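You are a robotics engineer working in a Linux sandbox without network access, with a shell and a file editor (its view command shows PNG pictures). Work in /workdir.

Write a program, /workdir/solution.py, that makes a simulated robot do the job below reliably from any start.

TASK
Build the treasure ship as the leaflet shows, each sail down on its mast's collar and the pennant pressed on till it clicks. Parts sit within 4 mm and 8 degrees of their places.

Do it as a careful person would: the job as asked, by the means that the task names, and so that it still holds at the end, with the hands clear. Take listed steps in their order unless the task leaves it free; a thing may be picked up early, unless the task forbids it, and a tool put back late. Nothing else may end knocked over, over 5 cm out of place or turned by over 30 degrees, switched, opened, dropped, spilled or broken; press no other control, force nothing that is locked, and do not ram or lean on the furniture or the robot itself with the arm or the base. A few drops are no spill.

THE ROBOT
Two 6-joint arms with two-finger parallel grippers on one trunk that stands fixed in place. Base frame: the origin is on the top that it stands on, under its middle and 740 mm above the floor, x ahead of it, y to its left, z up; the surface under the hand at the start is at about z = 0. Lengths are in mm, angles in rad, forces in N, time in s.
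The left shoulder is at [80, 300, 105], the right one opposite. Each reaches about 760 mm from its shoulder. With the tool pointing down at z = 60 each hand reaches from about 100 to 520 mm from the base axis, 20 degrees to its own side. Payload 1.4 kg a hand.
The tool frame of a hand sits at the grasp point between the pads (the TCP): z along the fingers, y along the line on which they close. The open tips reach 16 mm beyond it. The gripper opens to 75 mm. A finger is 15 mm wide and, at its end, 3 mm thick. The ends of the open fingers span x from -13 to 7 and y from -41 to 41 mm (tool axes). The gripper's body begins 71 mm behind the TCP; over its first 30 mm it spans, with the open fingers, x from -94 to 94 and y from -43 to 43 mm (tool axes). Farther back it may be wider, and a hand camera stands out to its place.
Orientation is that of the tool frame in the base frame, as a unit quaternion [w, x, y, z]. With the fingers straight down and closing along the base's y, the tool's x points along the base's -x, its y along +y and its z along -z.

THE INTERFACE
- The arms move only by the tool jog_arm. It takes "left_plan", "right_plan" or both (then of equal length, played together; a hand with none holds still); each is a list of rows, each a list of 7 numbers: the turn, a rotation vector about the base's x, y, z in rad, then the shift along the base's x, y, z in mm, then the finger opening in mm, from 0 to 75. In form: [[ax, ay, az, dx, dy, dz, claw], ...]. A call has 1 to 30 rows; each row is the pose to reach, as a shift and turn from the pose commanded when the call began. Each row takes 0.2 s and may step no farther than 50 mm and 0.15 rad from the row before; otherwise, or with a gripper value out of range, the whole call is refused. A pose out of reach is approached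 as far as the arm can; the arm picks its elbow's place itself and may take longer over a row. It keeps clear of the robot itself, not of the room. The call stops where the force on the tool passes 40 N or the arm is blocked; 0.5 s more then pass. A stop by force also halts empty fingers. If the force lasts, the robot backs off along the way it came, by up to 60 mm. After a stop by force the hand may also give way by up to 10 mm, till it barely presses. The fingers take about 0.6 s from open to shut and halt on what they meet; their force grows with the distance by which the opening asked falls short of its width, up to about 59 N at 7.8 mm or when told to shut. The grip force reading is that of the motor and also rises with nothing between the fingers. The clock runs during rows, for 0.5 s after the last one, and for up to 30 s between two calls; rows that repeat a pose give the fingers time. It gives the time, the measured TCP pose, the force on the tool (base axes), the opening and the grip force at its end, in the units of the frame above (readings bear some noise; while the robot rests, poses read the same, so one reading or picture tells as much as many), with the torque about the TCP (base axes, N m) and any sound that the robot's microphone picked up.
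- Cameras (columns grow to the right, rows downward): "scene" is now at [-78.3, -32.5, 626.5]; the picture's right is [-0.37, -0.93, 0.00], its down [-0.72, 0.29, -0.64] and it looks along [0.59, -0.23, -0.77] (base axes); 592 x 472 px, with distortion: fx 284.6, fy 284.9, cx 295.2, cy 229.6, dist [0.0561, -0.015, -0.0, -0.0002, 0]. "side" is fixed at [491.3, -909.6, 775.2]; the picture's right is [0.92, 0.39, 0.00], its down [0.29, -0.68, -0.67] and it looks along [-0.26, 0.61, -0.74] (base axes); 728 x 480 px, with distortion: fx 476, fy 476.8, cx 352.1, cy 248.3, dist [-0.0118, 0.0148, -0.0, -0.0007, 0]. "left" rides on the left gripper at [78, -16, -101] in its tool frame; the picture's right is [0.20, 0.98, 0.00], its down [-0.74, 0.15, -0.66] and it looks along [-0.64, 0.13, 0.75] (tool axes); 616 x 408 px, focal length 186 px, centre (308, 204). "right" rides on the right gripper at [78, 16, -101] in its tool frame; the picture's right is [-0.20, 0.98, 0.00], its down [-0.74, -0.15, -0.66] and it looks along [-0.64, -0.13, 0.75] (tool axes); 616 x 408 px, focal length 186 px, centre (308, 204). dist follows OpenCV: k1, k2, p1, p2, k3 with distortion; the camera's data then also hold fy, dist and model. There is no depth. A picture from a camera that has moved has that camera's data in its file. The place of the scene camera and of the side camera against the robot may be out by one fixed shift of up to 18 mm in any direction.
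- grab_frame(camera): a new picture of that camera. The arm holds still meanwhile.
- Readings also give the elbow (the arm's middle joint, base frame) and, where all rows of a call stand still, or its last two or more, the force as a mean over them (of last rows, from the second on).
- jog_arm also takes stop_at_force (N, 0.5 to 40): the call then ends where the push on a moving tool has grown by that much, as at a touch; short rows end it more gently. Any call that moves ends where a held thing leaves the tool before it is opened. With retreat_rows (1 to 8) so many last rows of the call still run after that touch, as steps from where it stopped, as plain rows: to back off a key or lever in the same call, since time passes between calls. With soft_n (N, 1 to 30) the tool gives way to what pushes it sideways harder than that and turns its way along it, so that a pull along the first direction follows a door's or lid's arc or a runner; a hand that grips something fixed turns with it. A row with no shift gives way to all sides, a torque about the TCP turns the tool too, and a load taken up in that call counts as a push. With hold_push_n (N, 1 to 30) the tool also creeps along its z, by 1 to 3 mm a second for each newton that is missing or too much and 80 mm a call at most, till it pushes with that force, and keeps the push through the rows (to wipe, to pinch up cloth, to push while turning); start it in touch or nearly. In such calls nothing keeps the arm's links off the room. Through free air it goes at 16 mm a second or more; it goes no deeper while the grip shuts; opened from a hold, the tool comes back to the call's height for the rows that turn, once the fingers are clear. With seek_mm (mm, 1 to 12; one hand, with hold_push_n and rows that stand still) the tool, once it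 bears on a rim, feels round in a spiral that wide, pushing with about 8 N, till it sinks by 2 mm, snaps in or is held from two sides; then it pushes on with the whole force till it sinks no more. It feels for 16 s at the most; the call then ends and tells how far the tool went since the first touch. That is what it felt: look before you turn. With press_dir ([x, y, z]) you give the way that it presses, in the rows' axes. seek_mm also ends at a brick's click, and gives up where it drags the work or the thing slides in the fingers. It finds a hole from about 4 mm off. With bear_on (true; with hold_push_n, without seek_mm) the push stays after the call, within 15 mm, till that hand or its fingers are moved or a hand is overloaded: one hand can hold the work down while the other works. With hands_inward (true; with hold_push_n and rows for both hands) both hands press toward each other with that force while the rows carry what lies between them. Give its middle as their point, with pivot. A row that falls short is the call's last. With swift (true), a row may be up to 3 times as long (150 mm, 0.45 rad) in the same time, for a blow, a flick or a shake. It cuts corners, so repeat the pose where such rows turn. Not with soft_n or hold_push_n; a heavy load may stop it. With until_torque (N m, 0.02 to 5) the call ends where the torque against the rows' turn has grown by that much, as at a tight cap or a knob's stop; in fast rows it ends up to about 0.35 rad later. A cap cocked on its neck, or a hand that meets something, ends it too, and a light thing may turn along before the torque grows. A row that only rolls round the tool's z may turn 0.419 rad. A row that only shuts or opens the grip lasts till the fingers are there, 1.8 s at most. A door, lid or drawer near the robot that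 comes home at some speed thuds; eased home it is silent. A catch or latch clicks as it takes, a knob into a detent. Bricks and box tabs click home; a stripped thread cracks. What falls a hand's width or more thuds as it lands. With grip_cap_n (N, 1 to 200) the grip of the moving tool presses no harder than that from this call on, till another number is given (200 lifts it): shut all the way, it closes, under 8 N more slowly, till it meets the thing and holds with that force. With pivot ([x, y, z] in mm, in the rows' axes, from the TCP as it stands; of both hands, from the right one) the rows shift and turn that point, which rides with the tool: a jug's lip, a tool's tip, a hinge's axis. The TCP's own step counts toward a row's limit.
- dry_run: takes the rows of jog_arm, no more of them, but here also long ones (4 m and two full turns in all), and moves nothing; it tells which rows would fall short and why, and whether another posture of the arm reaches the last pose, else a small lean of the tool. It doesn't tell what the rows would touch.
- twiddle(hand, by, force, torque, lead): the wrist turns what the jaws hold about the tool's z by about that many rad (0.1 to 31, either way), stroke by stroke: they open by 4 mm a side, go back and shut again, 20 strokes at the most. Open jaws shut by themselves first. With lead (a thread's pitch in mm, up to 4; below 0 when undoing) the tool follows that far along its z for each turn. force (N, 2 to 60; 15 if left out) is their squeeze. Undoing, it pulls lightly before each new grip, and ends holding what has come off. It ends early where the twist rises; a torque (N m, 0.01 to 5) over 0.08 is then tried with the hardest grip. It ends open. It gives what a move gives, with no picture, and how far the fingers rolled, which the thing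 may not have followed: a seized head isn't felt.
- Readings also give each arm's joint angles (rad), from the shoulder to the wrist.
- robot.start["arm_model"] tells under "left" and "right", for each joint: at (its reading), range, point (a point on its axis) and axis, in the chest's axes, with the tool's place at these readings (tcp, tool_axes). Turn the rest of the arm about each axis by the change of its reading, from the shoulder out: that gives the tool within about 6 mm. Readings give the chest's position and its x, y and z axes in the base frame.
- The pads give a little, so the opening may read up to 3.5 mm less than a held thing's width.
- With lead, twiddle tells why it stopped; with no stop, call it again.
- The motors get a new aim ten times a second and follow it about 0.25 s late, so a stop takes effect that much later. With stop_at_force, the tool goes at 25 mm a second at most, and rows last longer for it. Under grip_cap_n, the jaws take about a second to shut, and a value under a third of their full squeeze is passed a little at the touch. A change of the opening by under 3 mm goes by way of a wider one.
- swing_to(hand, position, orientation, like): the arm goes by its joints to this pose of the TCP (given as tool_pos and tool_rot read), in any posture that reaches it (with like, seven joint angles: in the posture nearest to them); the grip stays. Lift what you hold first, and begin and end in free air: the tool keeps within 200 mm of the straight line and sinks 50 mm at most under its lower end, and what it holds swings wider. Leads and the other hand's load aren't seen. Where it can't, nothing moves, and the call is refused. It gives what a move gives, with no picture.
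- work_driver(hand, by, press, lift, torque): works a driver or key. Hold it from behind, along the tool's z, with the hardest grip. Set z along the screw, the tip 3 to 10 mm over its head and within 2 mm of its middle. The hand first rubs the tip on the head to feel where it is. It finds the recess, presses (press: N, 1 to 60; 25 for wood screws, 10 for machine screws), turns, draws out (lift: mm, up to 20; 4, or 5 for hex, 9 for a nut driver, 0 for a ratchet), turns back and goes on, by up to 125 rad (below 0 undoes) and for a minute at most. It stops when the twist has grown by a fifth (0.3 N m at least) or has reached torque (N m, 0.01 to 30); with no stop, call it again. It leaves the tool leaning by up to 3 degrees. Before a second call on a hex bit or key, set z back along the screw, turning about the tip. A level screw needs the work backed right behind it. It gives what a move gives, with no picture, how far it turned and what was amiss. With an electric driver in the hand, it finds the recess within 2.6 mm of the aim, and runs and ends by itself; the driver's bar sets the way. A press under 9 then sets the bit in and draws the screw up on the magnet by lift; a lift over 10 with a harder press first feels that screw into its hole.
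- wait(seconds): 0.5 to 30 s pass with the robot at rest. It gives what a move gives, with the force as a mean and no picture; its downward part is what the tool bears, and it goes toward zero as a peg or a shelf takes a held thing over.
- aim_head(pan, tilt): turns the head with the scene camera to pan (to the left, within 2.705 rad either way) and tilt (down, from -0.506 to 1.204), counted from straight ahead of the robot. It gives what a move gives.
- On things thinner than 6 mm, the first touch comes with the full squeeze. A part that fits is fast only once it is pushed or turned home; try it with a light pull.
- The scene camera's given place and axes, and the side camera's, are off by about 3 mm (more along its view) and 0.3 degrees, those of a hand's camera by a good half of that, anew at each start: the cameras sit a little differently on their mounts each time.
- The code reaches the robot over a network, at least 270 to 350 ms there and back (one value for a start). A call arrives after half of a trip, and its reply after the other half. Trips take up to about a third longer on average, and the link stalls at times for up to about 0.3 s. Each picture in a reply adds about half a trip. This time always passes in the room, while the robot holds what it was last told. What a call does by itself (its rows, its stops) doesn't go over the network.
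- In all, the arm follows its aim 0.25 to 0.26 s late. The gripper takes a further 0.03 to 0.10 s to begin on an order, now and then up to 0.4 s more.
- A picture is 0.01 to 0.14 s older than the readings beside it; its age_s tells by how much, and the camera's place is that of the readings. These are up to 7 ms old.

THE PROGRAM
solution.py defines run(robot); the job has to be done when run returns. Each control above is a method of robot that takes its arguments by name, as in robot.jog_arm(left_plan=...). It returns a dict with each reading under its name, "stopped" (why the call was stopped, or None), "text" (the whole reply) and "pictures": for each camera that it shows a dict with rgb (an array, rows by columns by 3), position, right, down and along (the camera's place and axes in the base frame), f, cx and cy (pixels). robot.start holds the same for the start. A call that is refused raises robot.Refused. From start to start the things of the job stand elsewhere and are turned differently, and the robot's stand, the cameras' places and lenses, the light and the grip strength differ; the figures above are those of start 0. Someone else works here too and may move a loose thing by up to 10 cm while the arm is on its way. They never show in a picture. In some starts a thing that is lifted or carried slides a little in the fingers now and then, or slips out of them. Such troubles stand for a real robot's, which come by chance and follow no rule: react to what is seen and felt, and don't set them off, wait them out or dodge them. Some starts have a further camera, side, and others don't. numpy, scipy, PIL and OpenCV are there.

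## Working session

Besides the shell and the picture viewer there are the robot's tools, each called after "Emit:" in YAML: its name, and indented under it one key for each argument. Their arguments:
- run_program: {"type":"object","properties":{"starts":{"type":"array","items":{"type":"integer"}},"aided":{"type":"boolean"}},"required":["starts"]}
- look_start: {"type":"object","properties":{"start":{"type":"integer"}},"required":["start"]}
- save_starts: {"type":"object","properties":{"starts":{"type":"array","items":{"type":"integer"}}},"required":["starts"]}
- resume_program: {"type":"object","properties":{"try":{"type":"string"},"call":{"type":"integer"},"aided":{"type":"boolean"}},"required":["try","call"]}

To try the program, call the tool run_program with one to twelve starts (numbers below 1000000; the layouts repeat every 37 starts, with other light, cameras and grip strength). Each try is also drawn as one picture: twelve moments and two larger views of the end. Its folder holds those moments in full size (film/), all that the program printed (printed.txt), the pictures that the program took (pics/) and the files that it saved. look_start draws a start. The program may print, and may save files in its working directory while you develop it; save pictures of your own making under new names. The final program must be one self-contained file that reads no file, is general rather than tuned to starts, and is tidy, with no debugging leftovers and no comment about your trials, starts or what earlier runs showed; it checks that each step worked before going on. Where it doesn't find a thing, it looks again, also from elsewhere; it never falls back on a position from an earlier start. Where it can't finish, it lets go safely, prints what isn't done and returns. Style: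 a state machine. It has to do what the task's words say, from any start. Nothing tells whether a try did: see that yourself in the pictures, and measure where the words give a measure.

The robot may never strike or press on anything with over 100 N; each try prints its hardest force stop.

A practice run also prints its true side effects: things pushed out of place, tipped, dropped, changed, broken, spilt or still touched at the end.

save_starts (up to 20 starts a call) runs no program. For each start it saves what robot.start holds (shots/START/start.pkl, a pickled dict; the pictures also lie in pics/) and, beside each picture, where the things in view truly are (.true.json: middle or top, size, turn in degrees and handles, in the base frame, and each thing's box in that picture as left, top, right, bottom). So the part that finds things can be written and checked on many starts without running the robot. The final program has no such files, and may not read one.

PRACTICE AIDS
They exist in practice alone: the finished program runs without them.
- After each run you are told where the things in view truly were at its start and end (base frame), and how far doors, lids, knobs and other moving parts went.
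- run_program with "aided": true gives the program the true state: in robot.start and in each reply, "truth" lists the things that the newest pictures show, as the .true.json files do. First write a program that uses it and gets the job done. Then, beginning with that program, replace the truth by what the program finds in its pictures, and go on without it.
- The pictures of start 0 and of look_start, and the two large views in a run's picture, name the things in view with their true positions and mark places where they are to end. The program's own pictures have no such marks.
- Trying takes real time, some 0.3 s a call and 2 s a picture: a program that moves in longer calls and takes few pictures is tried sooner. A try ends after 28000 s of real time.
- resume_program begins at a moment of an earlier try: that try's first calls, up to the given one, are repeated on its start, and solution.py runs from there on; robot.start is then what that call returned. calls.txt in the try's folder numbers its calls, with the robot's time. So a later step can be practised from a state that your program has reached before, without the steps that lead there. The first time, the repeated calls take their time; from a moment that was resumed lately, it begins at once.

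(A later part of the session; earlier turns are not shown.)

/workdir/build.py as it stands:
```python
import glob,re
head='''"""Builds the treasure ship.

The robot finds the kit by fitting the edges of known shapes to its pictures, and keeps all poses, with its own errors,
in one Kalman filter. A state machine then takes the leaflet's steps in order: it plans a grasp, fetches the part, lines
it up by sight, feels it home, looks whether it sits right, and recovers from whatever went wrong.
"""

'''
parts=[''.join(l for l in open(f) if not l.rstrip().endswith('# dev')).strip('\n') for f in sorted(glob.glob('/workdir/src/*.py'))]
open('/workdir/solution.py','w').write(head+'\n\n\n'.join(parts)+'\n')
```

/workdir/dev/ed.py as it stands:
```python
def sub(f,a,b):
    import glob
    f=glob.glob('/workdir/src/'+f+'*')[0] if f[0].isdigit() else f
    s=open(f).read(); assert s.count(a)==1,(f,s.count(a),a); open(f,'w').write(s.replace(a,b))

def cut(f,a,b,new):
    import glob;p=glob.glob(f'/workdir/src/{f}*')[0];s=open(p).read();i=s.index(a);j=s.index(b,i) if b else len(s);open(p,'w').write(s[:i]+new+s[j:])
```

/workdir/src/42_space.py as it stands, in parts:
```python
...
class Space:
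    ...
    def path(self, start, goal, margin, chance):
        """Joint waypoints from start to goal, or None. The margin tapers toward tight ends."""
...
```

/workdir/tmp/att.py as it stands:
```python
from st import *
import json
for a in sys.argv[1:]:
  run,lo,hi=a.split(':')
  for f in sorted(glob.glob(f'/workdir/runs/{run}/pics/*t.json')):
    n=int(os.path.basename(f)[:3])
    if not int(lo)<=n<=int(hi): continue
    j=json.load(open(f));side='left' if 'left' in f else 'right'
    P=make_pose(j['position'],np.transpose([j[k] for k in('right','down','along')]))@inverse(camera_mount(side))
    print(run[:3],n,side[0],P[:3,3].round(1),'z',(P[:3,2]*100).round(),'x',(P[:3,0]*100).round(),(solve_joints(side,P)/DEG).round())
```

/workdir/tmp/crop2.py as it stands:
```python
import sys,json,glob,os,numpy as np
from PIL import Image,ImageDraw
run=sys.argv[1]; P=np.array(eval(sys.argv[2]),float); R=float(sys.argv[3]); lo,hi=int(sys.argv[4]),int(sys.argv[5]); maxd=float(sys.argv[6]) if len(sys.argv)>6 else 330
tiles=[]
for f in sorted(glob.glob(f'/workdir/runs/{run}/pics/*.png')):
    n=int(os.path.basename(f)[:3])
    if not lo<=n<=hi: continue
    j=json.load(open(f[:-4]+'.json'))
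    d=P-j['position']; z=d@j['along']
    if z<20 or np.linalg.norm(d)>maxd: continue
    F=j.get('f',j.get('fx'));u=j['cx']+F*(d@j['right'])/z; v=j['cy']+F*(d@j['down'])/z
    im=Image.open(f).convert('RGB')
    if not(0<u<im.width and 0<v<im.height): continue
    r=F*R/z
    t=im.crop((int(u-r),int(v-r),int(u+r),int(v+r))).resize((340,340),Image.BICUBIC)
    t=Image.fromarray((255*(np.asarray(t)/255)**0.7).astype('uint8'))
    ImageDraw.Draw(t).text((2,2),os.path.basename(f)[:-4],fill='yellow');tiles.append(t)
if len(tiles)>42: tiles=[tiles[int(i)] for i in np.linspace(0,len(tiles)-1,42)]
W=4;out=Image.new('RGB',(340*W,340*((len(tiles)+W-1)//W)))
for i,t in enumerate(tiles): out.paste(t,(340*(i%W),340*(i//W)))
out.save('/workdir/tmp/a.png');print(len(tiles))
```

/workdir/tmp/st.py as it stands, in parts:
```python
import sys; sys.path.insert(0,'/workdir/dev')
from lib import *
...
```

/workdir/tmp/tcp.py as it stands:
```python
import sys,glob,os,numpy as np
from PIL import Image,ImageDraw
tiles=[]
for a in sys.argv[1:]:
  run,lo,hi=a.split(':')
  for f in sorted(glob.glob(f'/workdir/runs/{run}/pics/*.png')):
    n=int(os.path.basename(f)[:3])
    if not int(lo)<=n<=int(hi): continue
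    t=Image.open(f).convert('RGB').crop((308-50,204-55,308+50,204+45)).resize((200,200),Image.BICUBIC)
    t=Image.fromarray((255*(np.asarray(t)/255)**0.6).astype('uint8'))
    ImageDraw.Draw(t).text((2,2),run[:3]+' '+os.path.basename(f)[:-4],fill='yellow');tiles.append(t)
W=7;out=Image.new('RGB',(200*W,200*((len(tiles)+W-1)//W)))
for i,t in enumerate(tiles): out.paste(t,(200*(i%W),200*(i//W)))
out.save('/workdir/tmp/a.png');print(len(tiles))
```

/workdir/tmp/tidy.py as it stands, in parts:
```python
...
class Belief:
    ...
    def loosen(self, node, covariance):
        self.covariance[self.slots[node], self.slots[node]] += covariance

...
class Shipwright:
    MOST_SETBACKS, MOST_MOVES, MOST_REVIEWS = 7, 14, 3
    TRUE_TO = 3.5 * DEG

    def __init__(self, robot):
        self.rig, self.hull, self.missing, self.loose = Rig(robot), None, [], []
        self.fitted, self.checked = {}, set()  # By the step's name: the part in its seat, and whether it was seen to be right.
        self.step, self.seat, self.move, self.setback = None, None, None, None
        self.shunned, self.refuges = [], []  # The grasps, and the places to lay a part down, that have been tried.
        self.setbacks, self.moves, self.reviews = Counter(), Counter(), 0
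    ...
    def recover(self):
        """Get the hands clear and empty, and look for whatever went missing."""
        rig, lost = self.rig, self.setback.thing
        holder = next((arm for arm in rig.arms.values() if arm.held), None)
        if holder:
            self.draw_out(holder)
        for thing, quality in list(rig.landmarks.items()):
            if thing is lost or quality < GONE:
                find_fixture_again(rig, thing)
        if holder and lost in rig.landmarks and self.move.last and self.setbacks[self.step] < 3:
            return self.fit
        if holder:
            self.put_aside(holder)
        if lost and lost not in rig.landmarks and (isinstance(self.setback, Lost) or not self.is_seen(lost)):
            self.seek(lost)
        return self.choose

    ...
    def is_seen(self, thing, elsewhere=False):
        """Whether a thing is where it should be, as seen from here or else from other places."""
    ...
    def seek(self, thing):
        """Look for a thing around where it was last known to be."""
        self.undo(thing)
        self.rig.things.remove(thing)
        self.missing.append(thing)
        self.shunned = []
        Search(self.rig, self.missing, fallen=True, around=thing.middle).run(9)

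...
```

View /workdir/tmp/b.png

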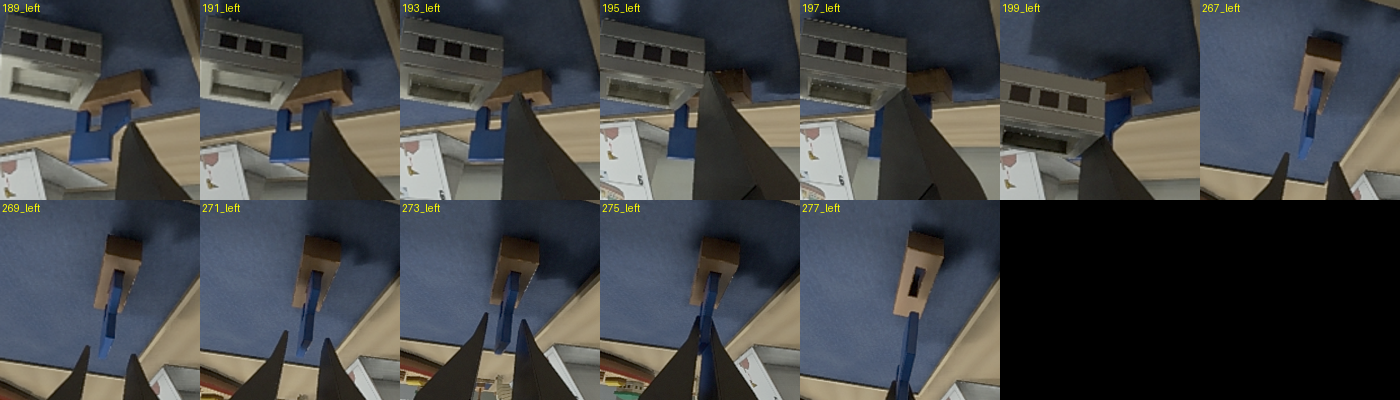

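View /workdir/tmp/a.png

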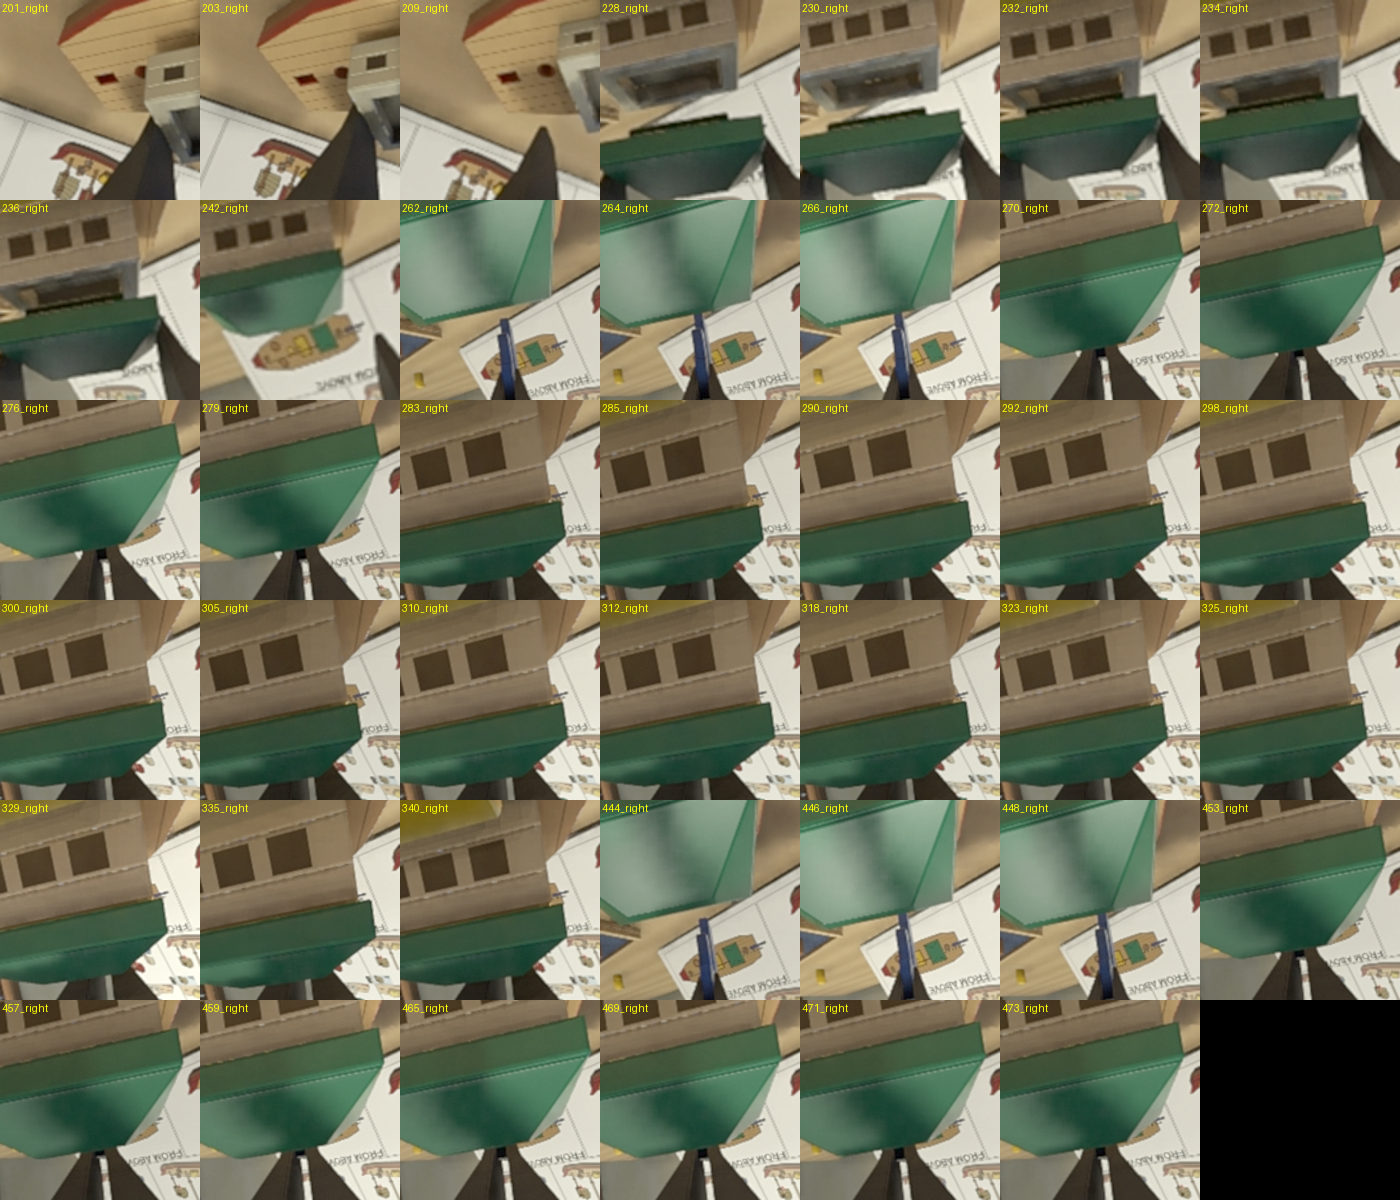

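```bash
cd /workdir; sed 's/(308-50,204-55,308+50,204+45)/(308-75,204-110,308+75,204+40)/' tmp/tcp.py > tmp/tcp2.py; python tmp/tcp2.py 035_start276:278:385; cp tmp/a.png tmp/b.png; python - <<'E'
import glob,os,numpy as np
from PIL import Image,ImageDraw
fs=[f for f in sorted(glob.glob('/workdir/runs/035_start283/pics/*_left.png')) if 245<int(os.path.basename(f)[:3])<500]
print([os.path.basename(f) for f in fs])
E
sed 's#pics/\*.png#pics/*_left.png#' tmp/crop2.py > tmp/crop3.py; python tmp/crop3.py 035_start283 "(400,-228,55)" 55 245 500 500; cd tmp; python att.py 035_start283:262:345 035_start283:444:485 | cut -c1-60
```

```text
36
['267_left.png', '280_left.png', '326_left.png', '360_left.png', '397_left.png', '449_left.png', '460_left.png']
5
035 262 r [ 401.2 -228.1   98.1] z [ 53. -39. -76.] x [-64. 
035 264 r [ 399.6 -229.8   94.9] z [ 52. -40. -76.] x [-64. 
035 266 r [ 399.6 -230.    95. ] z [ 52. -40. -76.] x [-64. 
035 267 l [345.2 -39.7 187.1] z [ 31. -30. -90.] x [-86. -50
035 270 r [ 398.9 -230.3   71.3] z [ 53. -40. -75.] x [-63. 
035 272 r [ 397.6 -230.    71.2] z [ 53. -40. -75.] x [-63. 
035 276 r [ 398.8 -229.2   72.5] z [ 54. -40. -74.] x [-63. 
035 279 r [ 398.7 -229.2   72.4] z [ 54. -40. -74.] x [-63. 
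035 280 l [262.  -32.1 173.2] z [ 52.  -1. -85.] x [-75. -49
035 283 r [ 399.  -228.4   72.7] z [ 62. -51. -59.] x [-49. 
035 285 r [ 398.8 -228.1   72.3] z [ 62. -52. -59.] x [-49. 
035 290 r [ 398.2 -230.3   73. ] z [ 62. -52. -59.] x [-49. 
035 292 r [ 399.3 -229.1   72.4] z [ 62. -52. -59.] x [-49. 
035 298 r [ 395.9 -228.2   73. ] z [ 62. -52. -59.] x [-49. 
035 300 r [ 397.1 -227.8   73.3] z [ 62. -52. -59.] x [-49. 
035 305 r [ 399.  -227.3   73. ] z [ 62. -52. -59.] x [-49. 
035 310 r [ 398.4 -228.4   72.9] z [ 63. -51. -59.] x [-49. 
035 312 r [ 396.4 -229.5   71.5] z [ 62. -51. -59.] x [-49. 
035 318 r [ 400.5 -230.6   72.7] z [ 62. -52. -59.] x [-49. 
035 323 r [ 395.9 -227.5   72.5] z [ 62. -52. -59.] x [-49. 
035 325 r [ 396.  -227.5   72.7] z [ 62. -52. -59.] x [-49. 
035 326 l [391.8  18.1 144.9] z [ 46. -23. -86.] x [-73.  45
035 329 r [ 396.6 -226.7   73.6] z [ 63. -51. -59.] x [-49. 
035 335 r [ 400.8 -231.7   73.4] z [ 63. -52. -58.] x [-49. 
035 340 r [ 394.6 -225.5   72.7] z [ 63. -52. -59.] x [-49. 
035 444 r [ 400.8 -228.3  100.1] z [ 53. -39. -75.] x [-64. 
035 446 r [ 401.8 -229.2   96. ] z [ 53. -40. -75.] x [-63. 
035 448 r [ 401.8 -229.3   96. ] z [ 53. -40. -75.] x [-63. 
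035 449 l [344.6 -40.2 186.3] z [ 30. -30. -91.] x [-86. -49
035 453 r [ 399.7 -230.9   72.3] z [ 54. -41. -74.] x [-63. 
035 457 r [ 399.5 -230.5   71.9] z [ 54. -41. -74.] x [-63. 
035 459 r [ 399.5 -230.3   71.9] z [ 54. -41. -74.] x [-63. 
035 460 l [391.1  18.8 143.4] z [ 45. -22. -86.] x [-74.  45
035 465 r [ 401.2 -231.1   72.9] z [ 54. -40. -74.] x [-63. 
035 469 r [ 399.7 -229.2   73.1] z [ 54. -40. -74.] x [-63. 
035 471 r [ 398.4 -230.1   73.7] z [ 53. -41. -74.] x [-63. 
035 473 r [ 398.8 -229.1   72.9] z [ 54. -40. -74.] x [-63. 
035 481 r [ 369.9 -211.    81.9] z [ 54. -42. -73.] x [-62. 
035 483 r [ 349.5 -268.2  138.4] z [ 25.  28. -93.] x [ 28. 
035 485 r [ 383.5 -411.5  150.4] z [ 46.   3. -89.] x [-89. 
```

View /workdir/tmp/b.png

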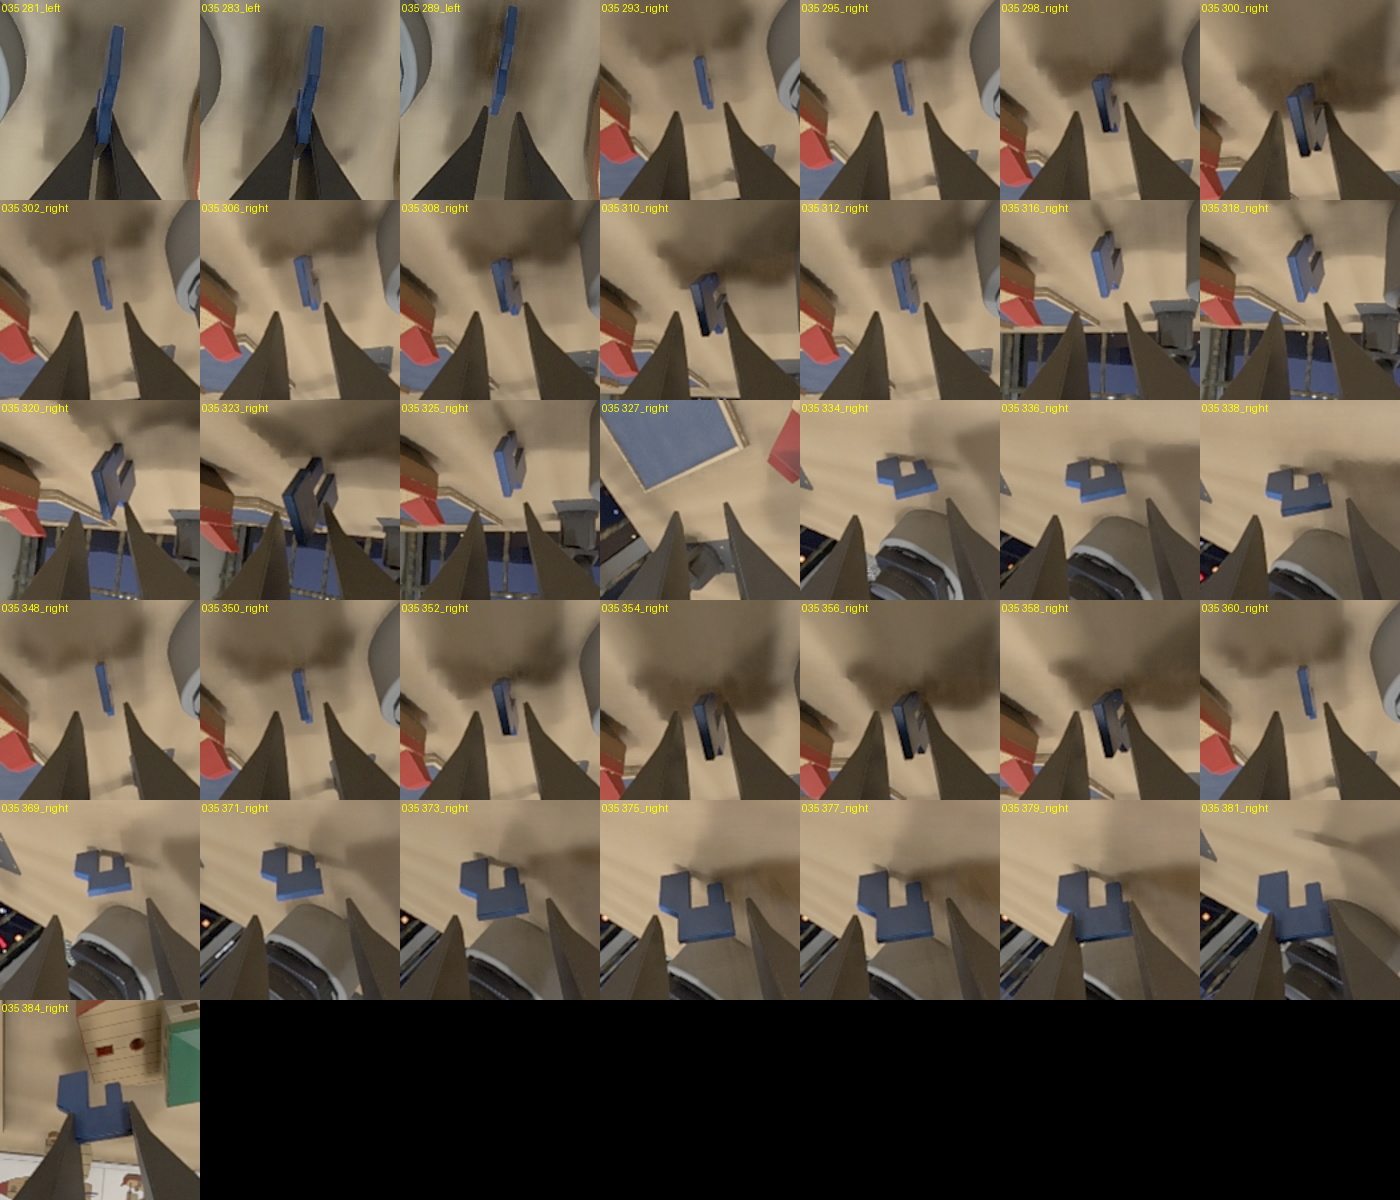

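View /workdir/tmp/a.png

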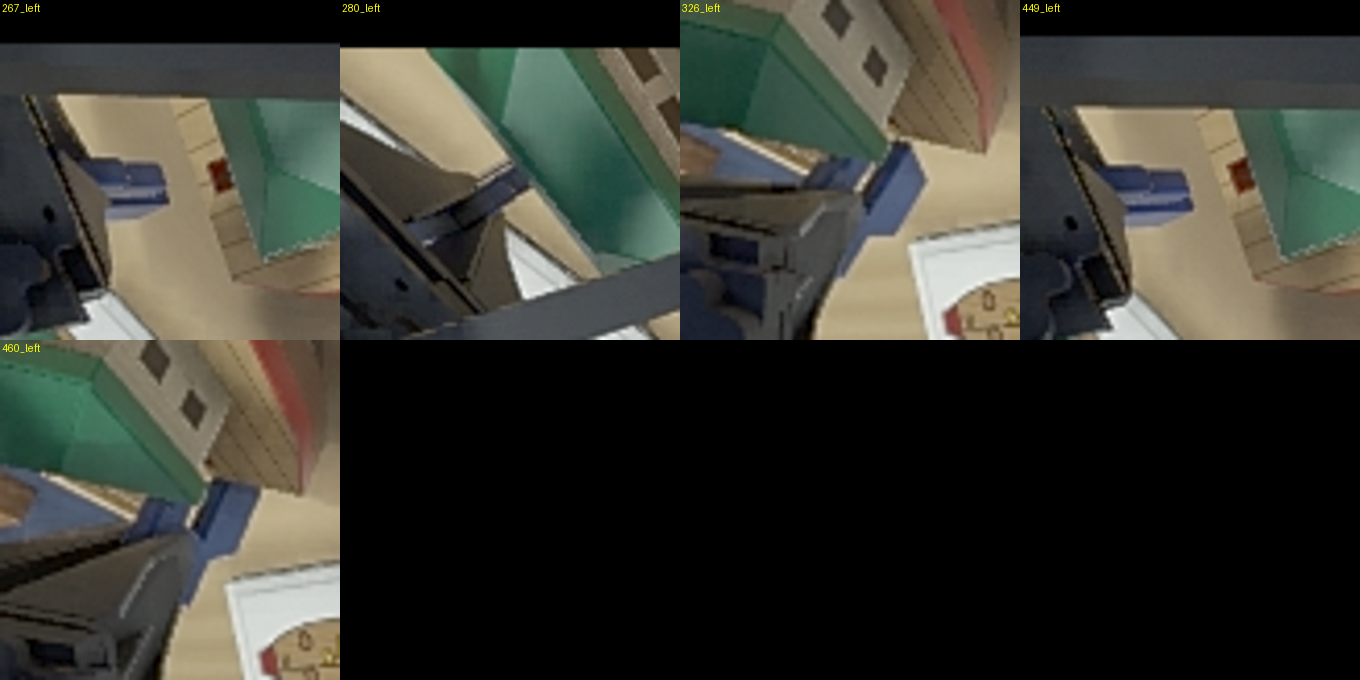

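```bash
cd /workdir; cat > tmp/e.py <<'E'
import sys; sys.path.insert(0,'/workdir/dev')
from ed import *
sub('90',"""        if lost and lost not in rig.landmarks and (isinstance(self.setback, Lost) or not self.is_seen(lost)):
            self.seek(lost)
""","""        if lost and lost not in rig.landmarks:
            rig.belief.loosen(lost, 0.5 * lost.play)
            if isinstance(self.setback, Lost) or not self.is_seen(lost, elsewhere=True):
                self.seek(lost)
""")
sub('90',"MOST_REVIEWS = 7, 14, 3","MOST_REVIEWS = 10, 18, 3")
E
python tmp/e.py; grep -n -A8 "def loosen" src/55_belief.py; python build.py; python -c "import solution"; grep -nE "note\(|DEV|dev_|# dev|Spy|[^_]open\(" solution.py; diff old/solution_035.py solution.py; awk '{ if (length($0)>140) print FILENAME": "FNR": "length($0) }' solution.py; cat tmp/tidy.py | head -30
```

```text
96:    def loosen(self, node, covariance):
97-        self.covariance[self.slots[node], self.slots[node]] += covariance
98-
99-    def own_doubt(self, node):
100-        return self.covariance[self.slots[node], self.slots[node]].copy()
101-
102-    def fade(self, node, kept, covariance):
103-        """Keep only a share of what was learnt about a small error."""
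104-        slot = self.slots[node]
670a671,672
> BARREL_LID = level(np.vstack([circle(diameter, corners=2 * diameter) for diameter in (4, 8, 12)]), BARREL.shape.high[2])
> TIPPED_IN_WELL = turn(2, np.arange(0, 360, 30) * DEG) @ shift(4.5, 0, 18.5) @ turn(1, 75 * DEG) @ shift(-BARREL.shape.middle)
915a918,927
> def is_plain(view, patch, pose, screens):
>     """Whether a flat patch is free of lines, or else hidden."""
>     patch = patch[view.shows(apply(pose, patch), screens)]
>     if len(patch) < 30:
>         return True
>     (x, y, _), shades = patch.T, np.log(view.sample(view.project(apply(pose, patch))[0]).mean(1) + 8)
>     shading = np.c_[np.ones_like(x), x, y, x * x, x * y, y * y]
>     return np.std(shades - shading @ np.linalg.lstsq(shading, shades, rcond=None)[0]) < 0.085
> 
> 
1317c1329
<     """The doubt of a thing that may slide and turn where it rests; only parts may also rise and lean."""
---
>     """The doubt of a thing that may slide and turn where it rests. Parts may also rise and, save a standing barrel, lean."""
1318a1331
>     tilt = 0.2 if kind is BARREL and lean(pose) < 0.3 else tilt
1620a1634,1635
>         if thing.kind is BARREL and thing.parent in self.things and not is_plain(view, BARREL_LID, sighting.pose, screens):
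>             return 0.0  # Hoops show where the lid should be.
1946c1961,1962
<         kind, view, poses = suspect.kind, suspect.views[-1], [suspect.pose]
---
>         kind, view = suspect.kind, suspect.views[-1]
>         poses = [suspect.pose] + [pose for pose in self.tipped(kind) if norm((pose - suspect.pose)[:3, 3]) < 25]
1955a1972,1976
>     def tipped(self, kind):
>         """The poses in which a barrel may hang in one of its wells."""
>         return [pose for thing in self.rig.things for step in STEPS if self.fallen and thing.kind is HULL and step.kind is kind is BARREL
>                 for pose in thing.pose @ shift(step.seat) @ TIPPED_IN_WELL]
> 
1964c1985
<             poses += maps.spot(kind, rests, places, *((10, 5) if self.fallen else (5, 2)))
---
>             poses += maps.spot(kind, rests, places, *((10, 5) if self.fallen else (5, 2))) + self.tipped(kind)
2129c2150,2151
<     """The next move toward a step, with whichever of these parts is handiest."""
---
>     """The next move toward a step, with whichever of these parts lies across the seat, or else is handiest."""
>     things = [thing for thing in things if norm(thing.middle - seat[:3, 3]) < 30] or things
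2442c2464
<     MOST_SETBACKS, MOST_MOVES, MOST_REVIEWS = 7, 14, 3
---
>     MOST_SETBACKS, MOST_MOVES, MOST_REVIEWS = 10, 18, 3
2585,2586c2607,2610
<         if lost and lost not in rig.landmarks and (isinstance(self.setback, Lost) or not self.is_seen(lost)):
<             self.seek(lost)
---
>         if lost and lost not in rig.landmarks:
>             rig.belief.loosen(lost, 0.5 * lost.play)
>             if isinstance(self.setback, Lost) or not self.is_seen(lost, elsewhere=True):
>                 self.seek(lost)
"""Builds the treasure ship.

The robot finds the kit by fitting the edges of known shapes to its pictures, and keeps all poses, with its own errors,
in one Kalman filter. A state machine then takes the leaflet's steps in order: it plans a grasp, fetches the part, lines
it up by sight, feels it home, looks whether it sits right, and recovers from whatever went wrong.
"""

import contextlib
import copy
import functools
import itertools
import math
from collections import Counter, namedtuple

import cv2
import numpy as np
from scipy.sparse.csgraph import dijkstra
from scipy.spatial import ConvexHull
from scipy.spatial.transform import Rotation

# --------------------------------------------------------------------------
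# Geometry. Poses are 4 x 4 matrices in mm; most helpers also take stacks.
# --------------------------------------------------------------------------

DEG = math.pi / 180
X, Y, Z = np.eye(3)


def shift(*offset):
    offset = np.asarray(offset[0] if len(offset) == 1 else offset, float)
```

```bash
cd /workdir && cp -r src old/src_040; python build.py && cp solution.py old/solution_040.py && wc -l solution.py && python -c "import solution; print('ok')" && diff <(cat old/solution_035.py) solution.py | head -200
```

```text
2686 solution.py
ok
670a671,672
> BARREL_LID = level(np.vstack([circle(diameter, corners=2 * diameter) for diameter in (4, 8, 12)]), BARREL.shape.high[2])
> TIPPED_IN_WELL = turn(2, np.arange(0, 360, 30) * DEG) @ shift(4.5, 0, 18.5) @ turn(1, 75 * DEG) @ shift(-BARREL.shape.middle)
915a918,927
> def is_plain(view, patch, pose, screens):
>     """Whether a flat patch is free of lines, or else hidden."""
>     patch = patch[view.shows(apply(pose, patch), screens)]
>     if len(patch) < 30:
>         return True
>     (x, y, _), shades = patch.T, np.log(view.sample(view.project(apply(pose, patch))[0]).mean(1) + 8)
>     shading = np.c_[np.ones_like(x), x, y, x * x, x * y, y * y]
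>     return np.std(shades - shading @ np.linalg.lstsq(shading, shades, rcond=None)[0]) < 0.085
> 
> 
1317c1329
<     """The doubt of a thing that may slide and turn where it rests; only parts may also rise and lean."""
---
>     """The doubt of a thing that may slide and turn where it rests. Parts may also rise and, save a standing barrel, lean."""
1318a1331
>     tilt = 0.2 if kind is BARREL and lean(pose) < 0.3 else tilt
1620a1634,1635
>         if thing.kind is BARREL and thing.parent in self.things and not is_plain(view, BARREL_LID, sighting.pose, screens):
>             return 0.0  # Hoops show where the lid should be.
1946c1961,1962
<         kind, view, poses = suspect.kind, suspect.views[-1], [suspect.pose]
---
>         kind, view = suspect.kind, suspect.views[-1]
>         poses = [suspect.pose] + [pose for pose in self.tipped(kind) if norm((pose - suspect.pose)[:3, 3]) < 25]
1955a1972,1976
>     def tipped(self, kind):
>         """The poses in which a barrel may hang in one of its wells."""
>         return [pose for thing in self.rig.things for step in STEPS if self.fallen and thing.kind is HULL and step.kind is kind is BARREL
>                 for pose in thing.pose @ shift(step.seat) @ TIPPED_IN_WELL]
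> 
1964c1985
<             poses += maps.spot(kind, rests, places, *((10, 5) if self.fallen else (5, 2)))
---
>             poses += maps.spot(kind, rests, places, *((10, 5) if self.fallen else (5, 2))) + self.tipped(kind)
2129c2150,2151
<     """The next move toward a step, with whichever of these parts is handiest."""
---
>     """The next move toward a step, with whichever of these parts lies across the seat, or else is handiest."""
>     things = [thing for thing in things if norm(thing.middle - seat[:3, 3]) < 30] or things
2442c2464
<     MOST_SETBACKS, MOST_MOVES, MOST_REVIEWS = 7, 14, 3
---
>     MOST_SETBACKS, MOST_MOVES, MOST_REVIEWS = 10, 18, 3
2585,2586c2607,2610
<         if lost and lost not in rig.landmarks and (isinstance(self.setback, Lost) or not self.is_seen(lost)):
<             self.seek(lost)
---
>         if lost and lost not in rig.landmarks:
>             rig.belief.loosen(lost, 0.5 * lost.play)
>             if isinstance(self.setback, Lost) or not self.is_seen(lost, elsewhere=True):
>                 self.seek(lost)
```

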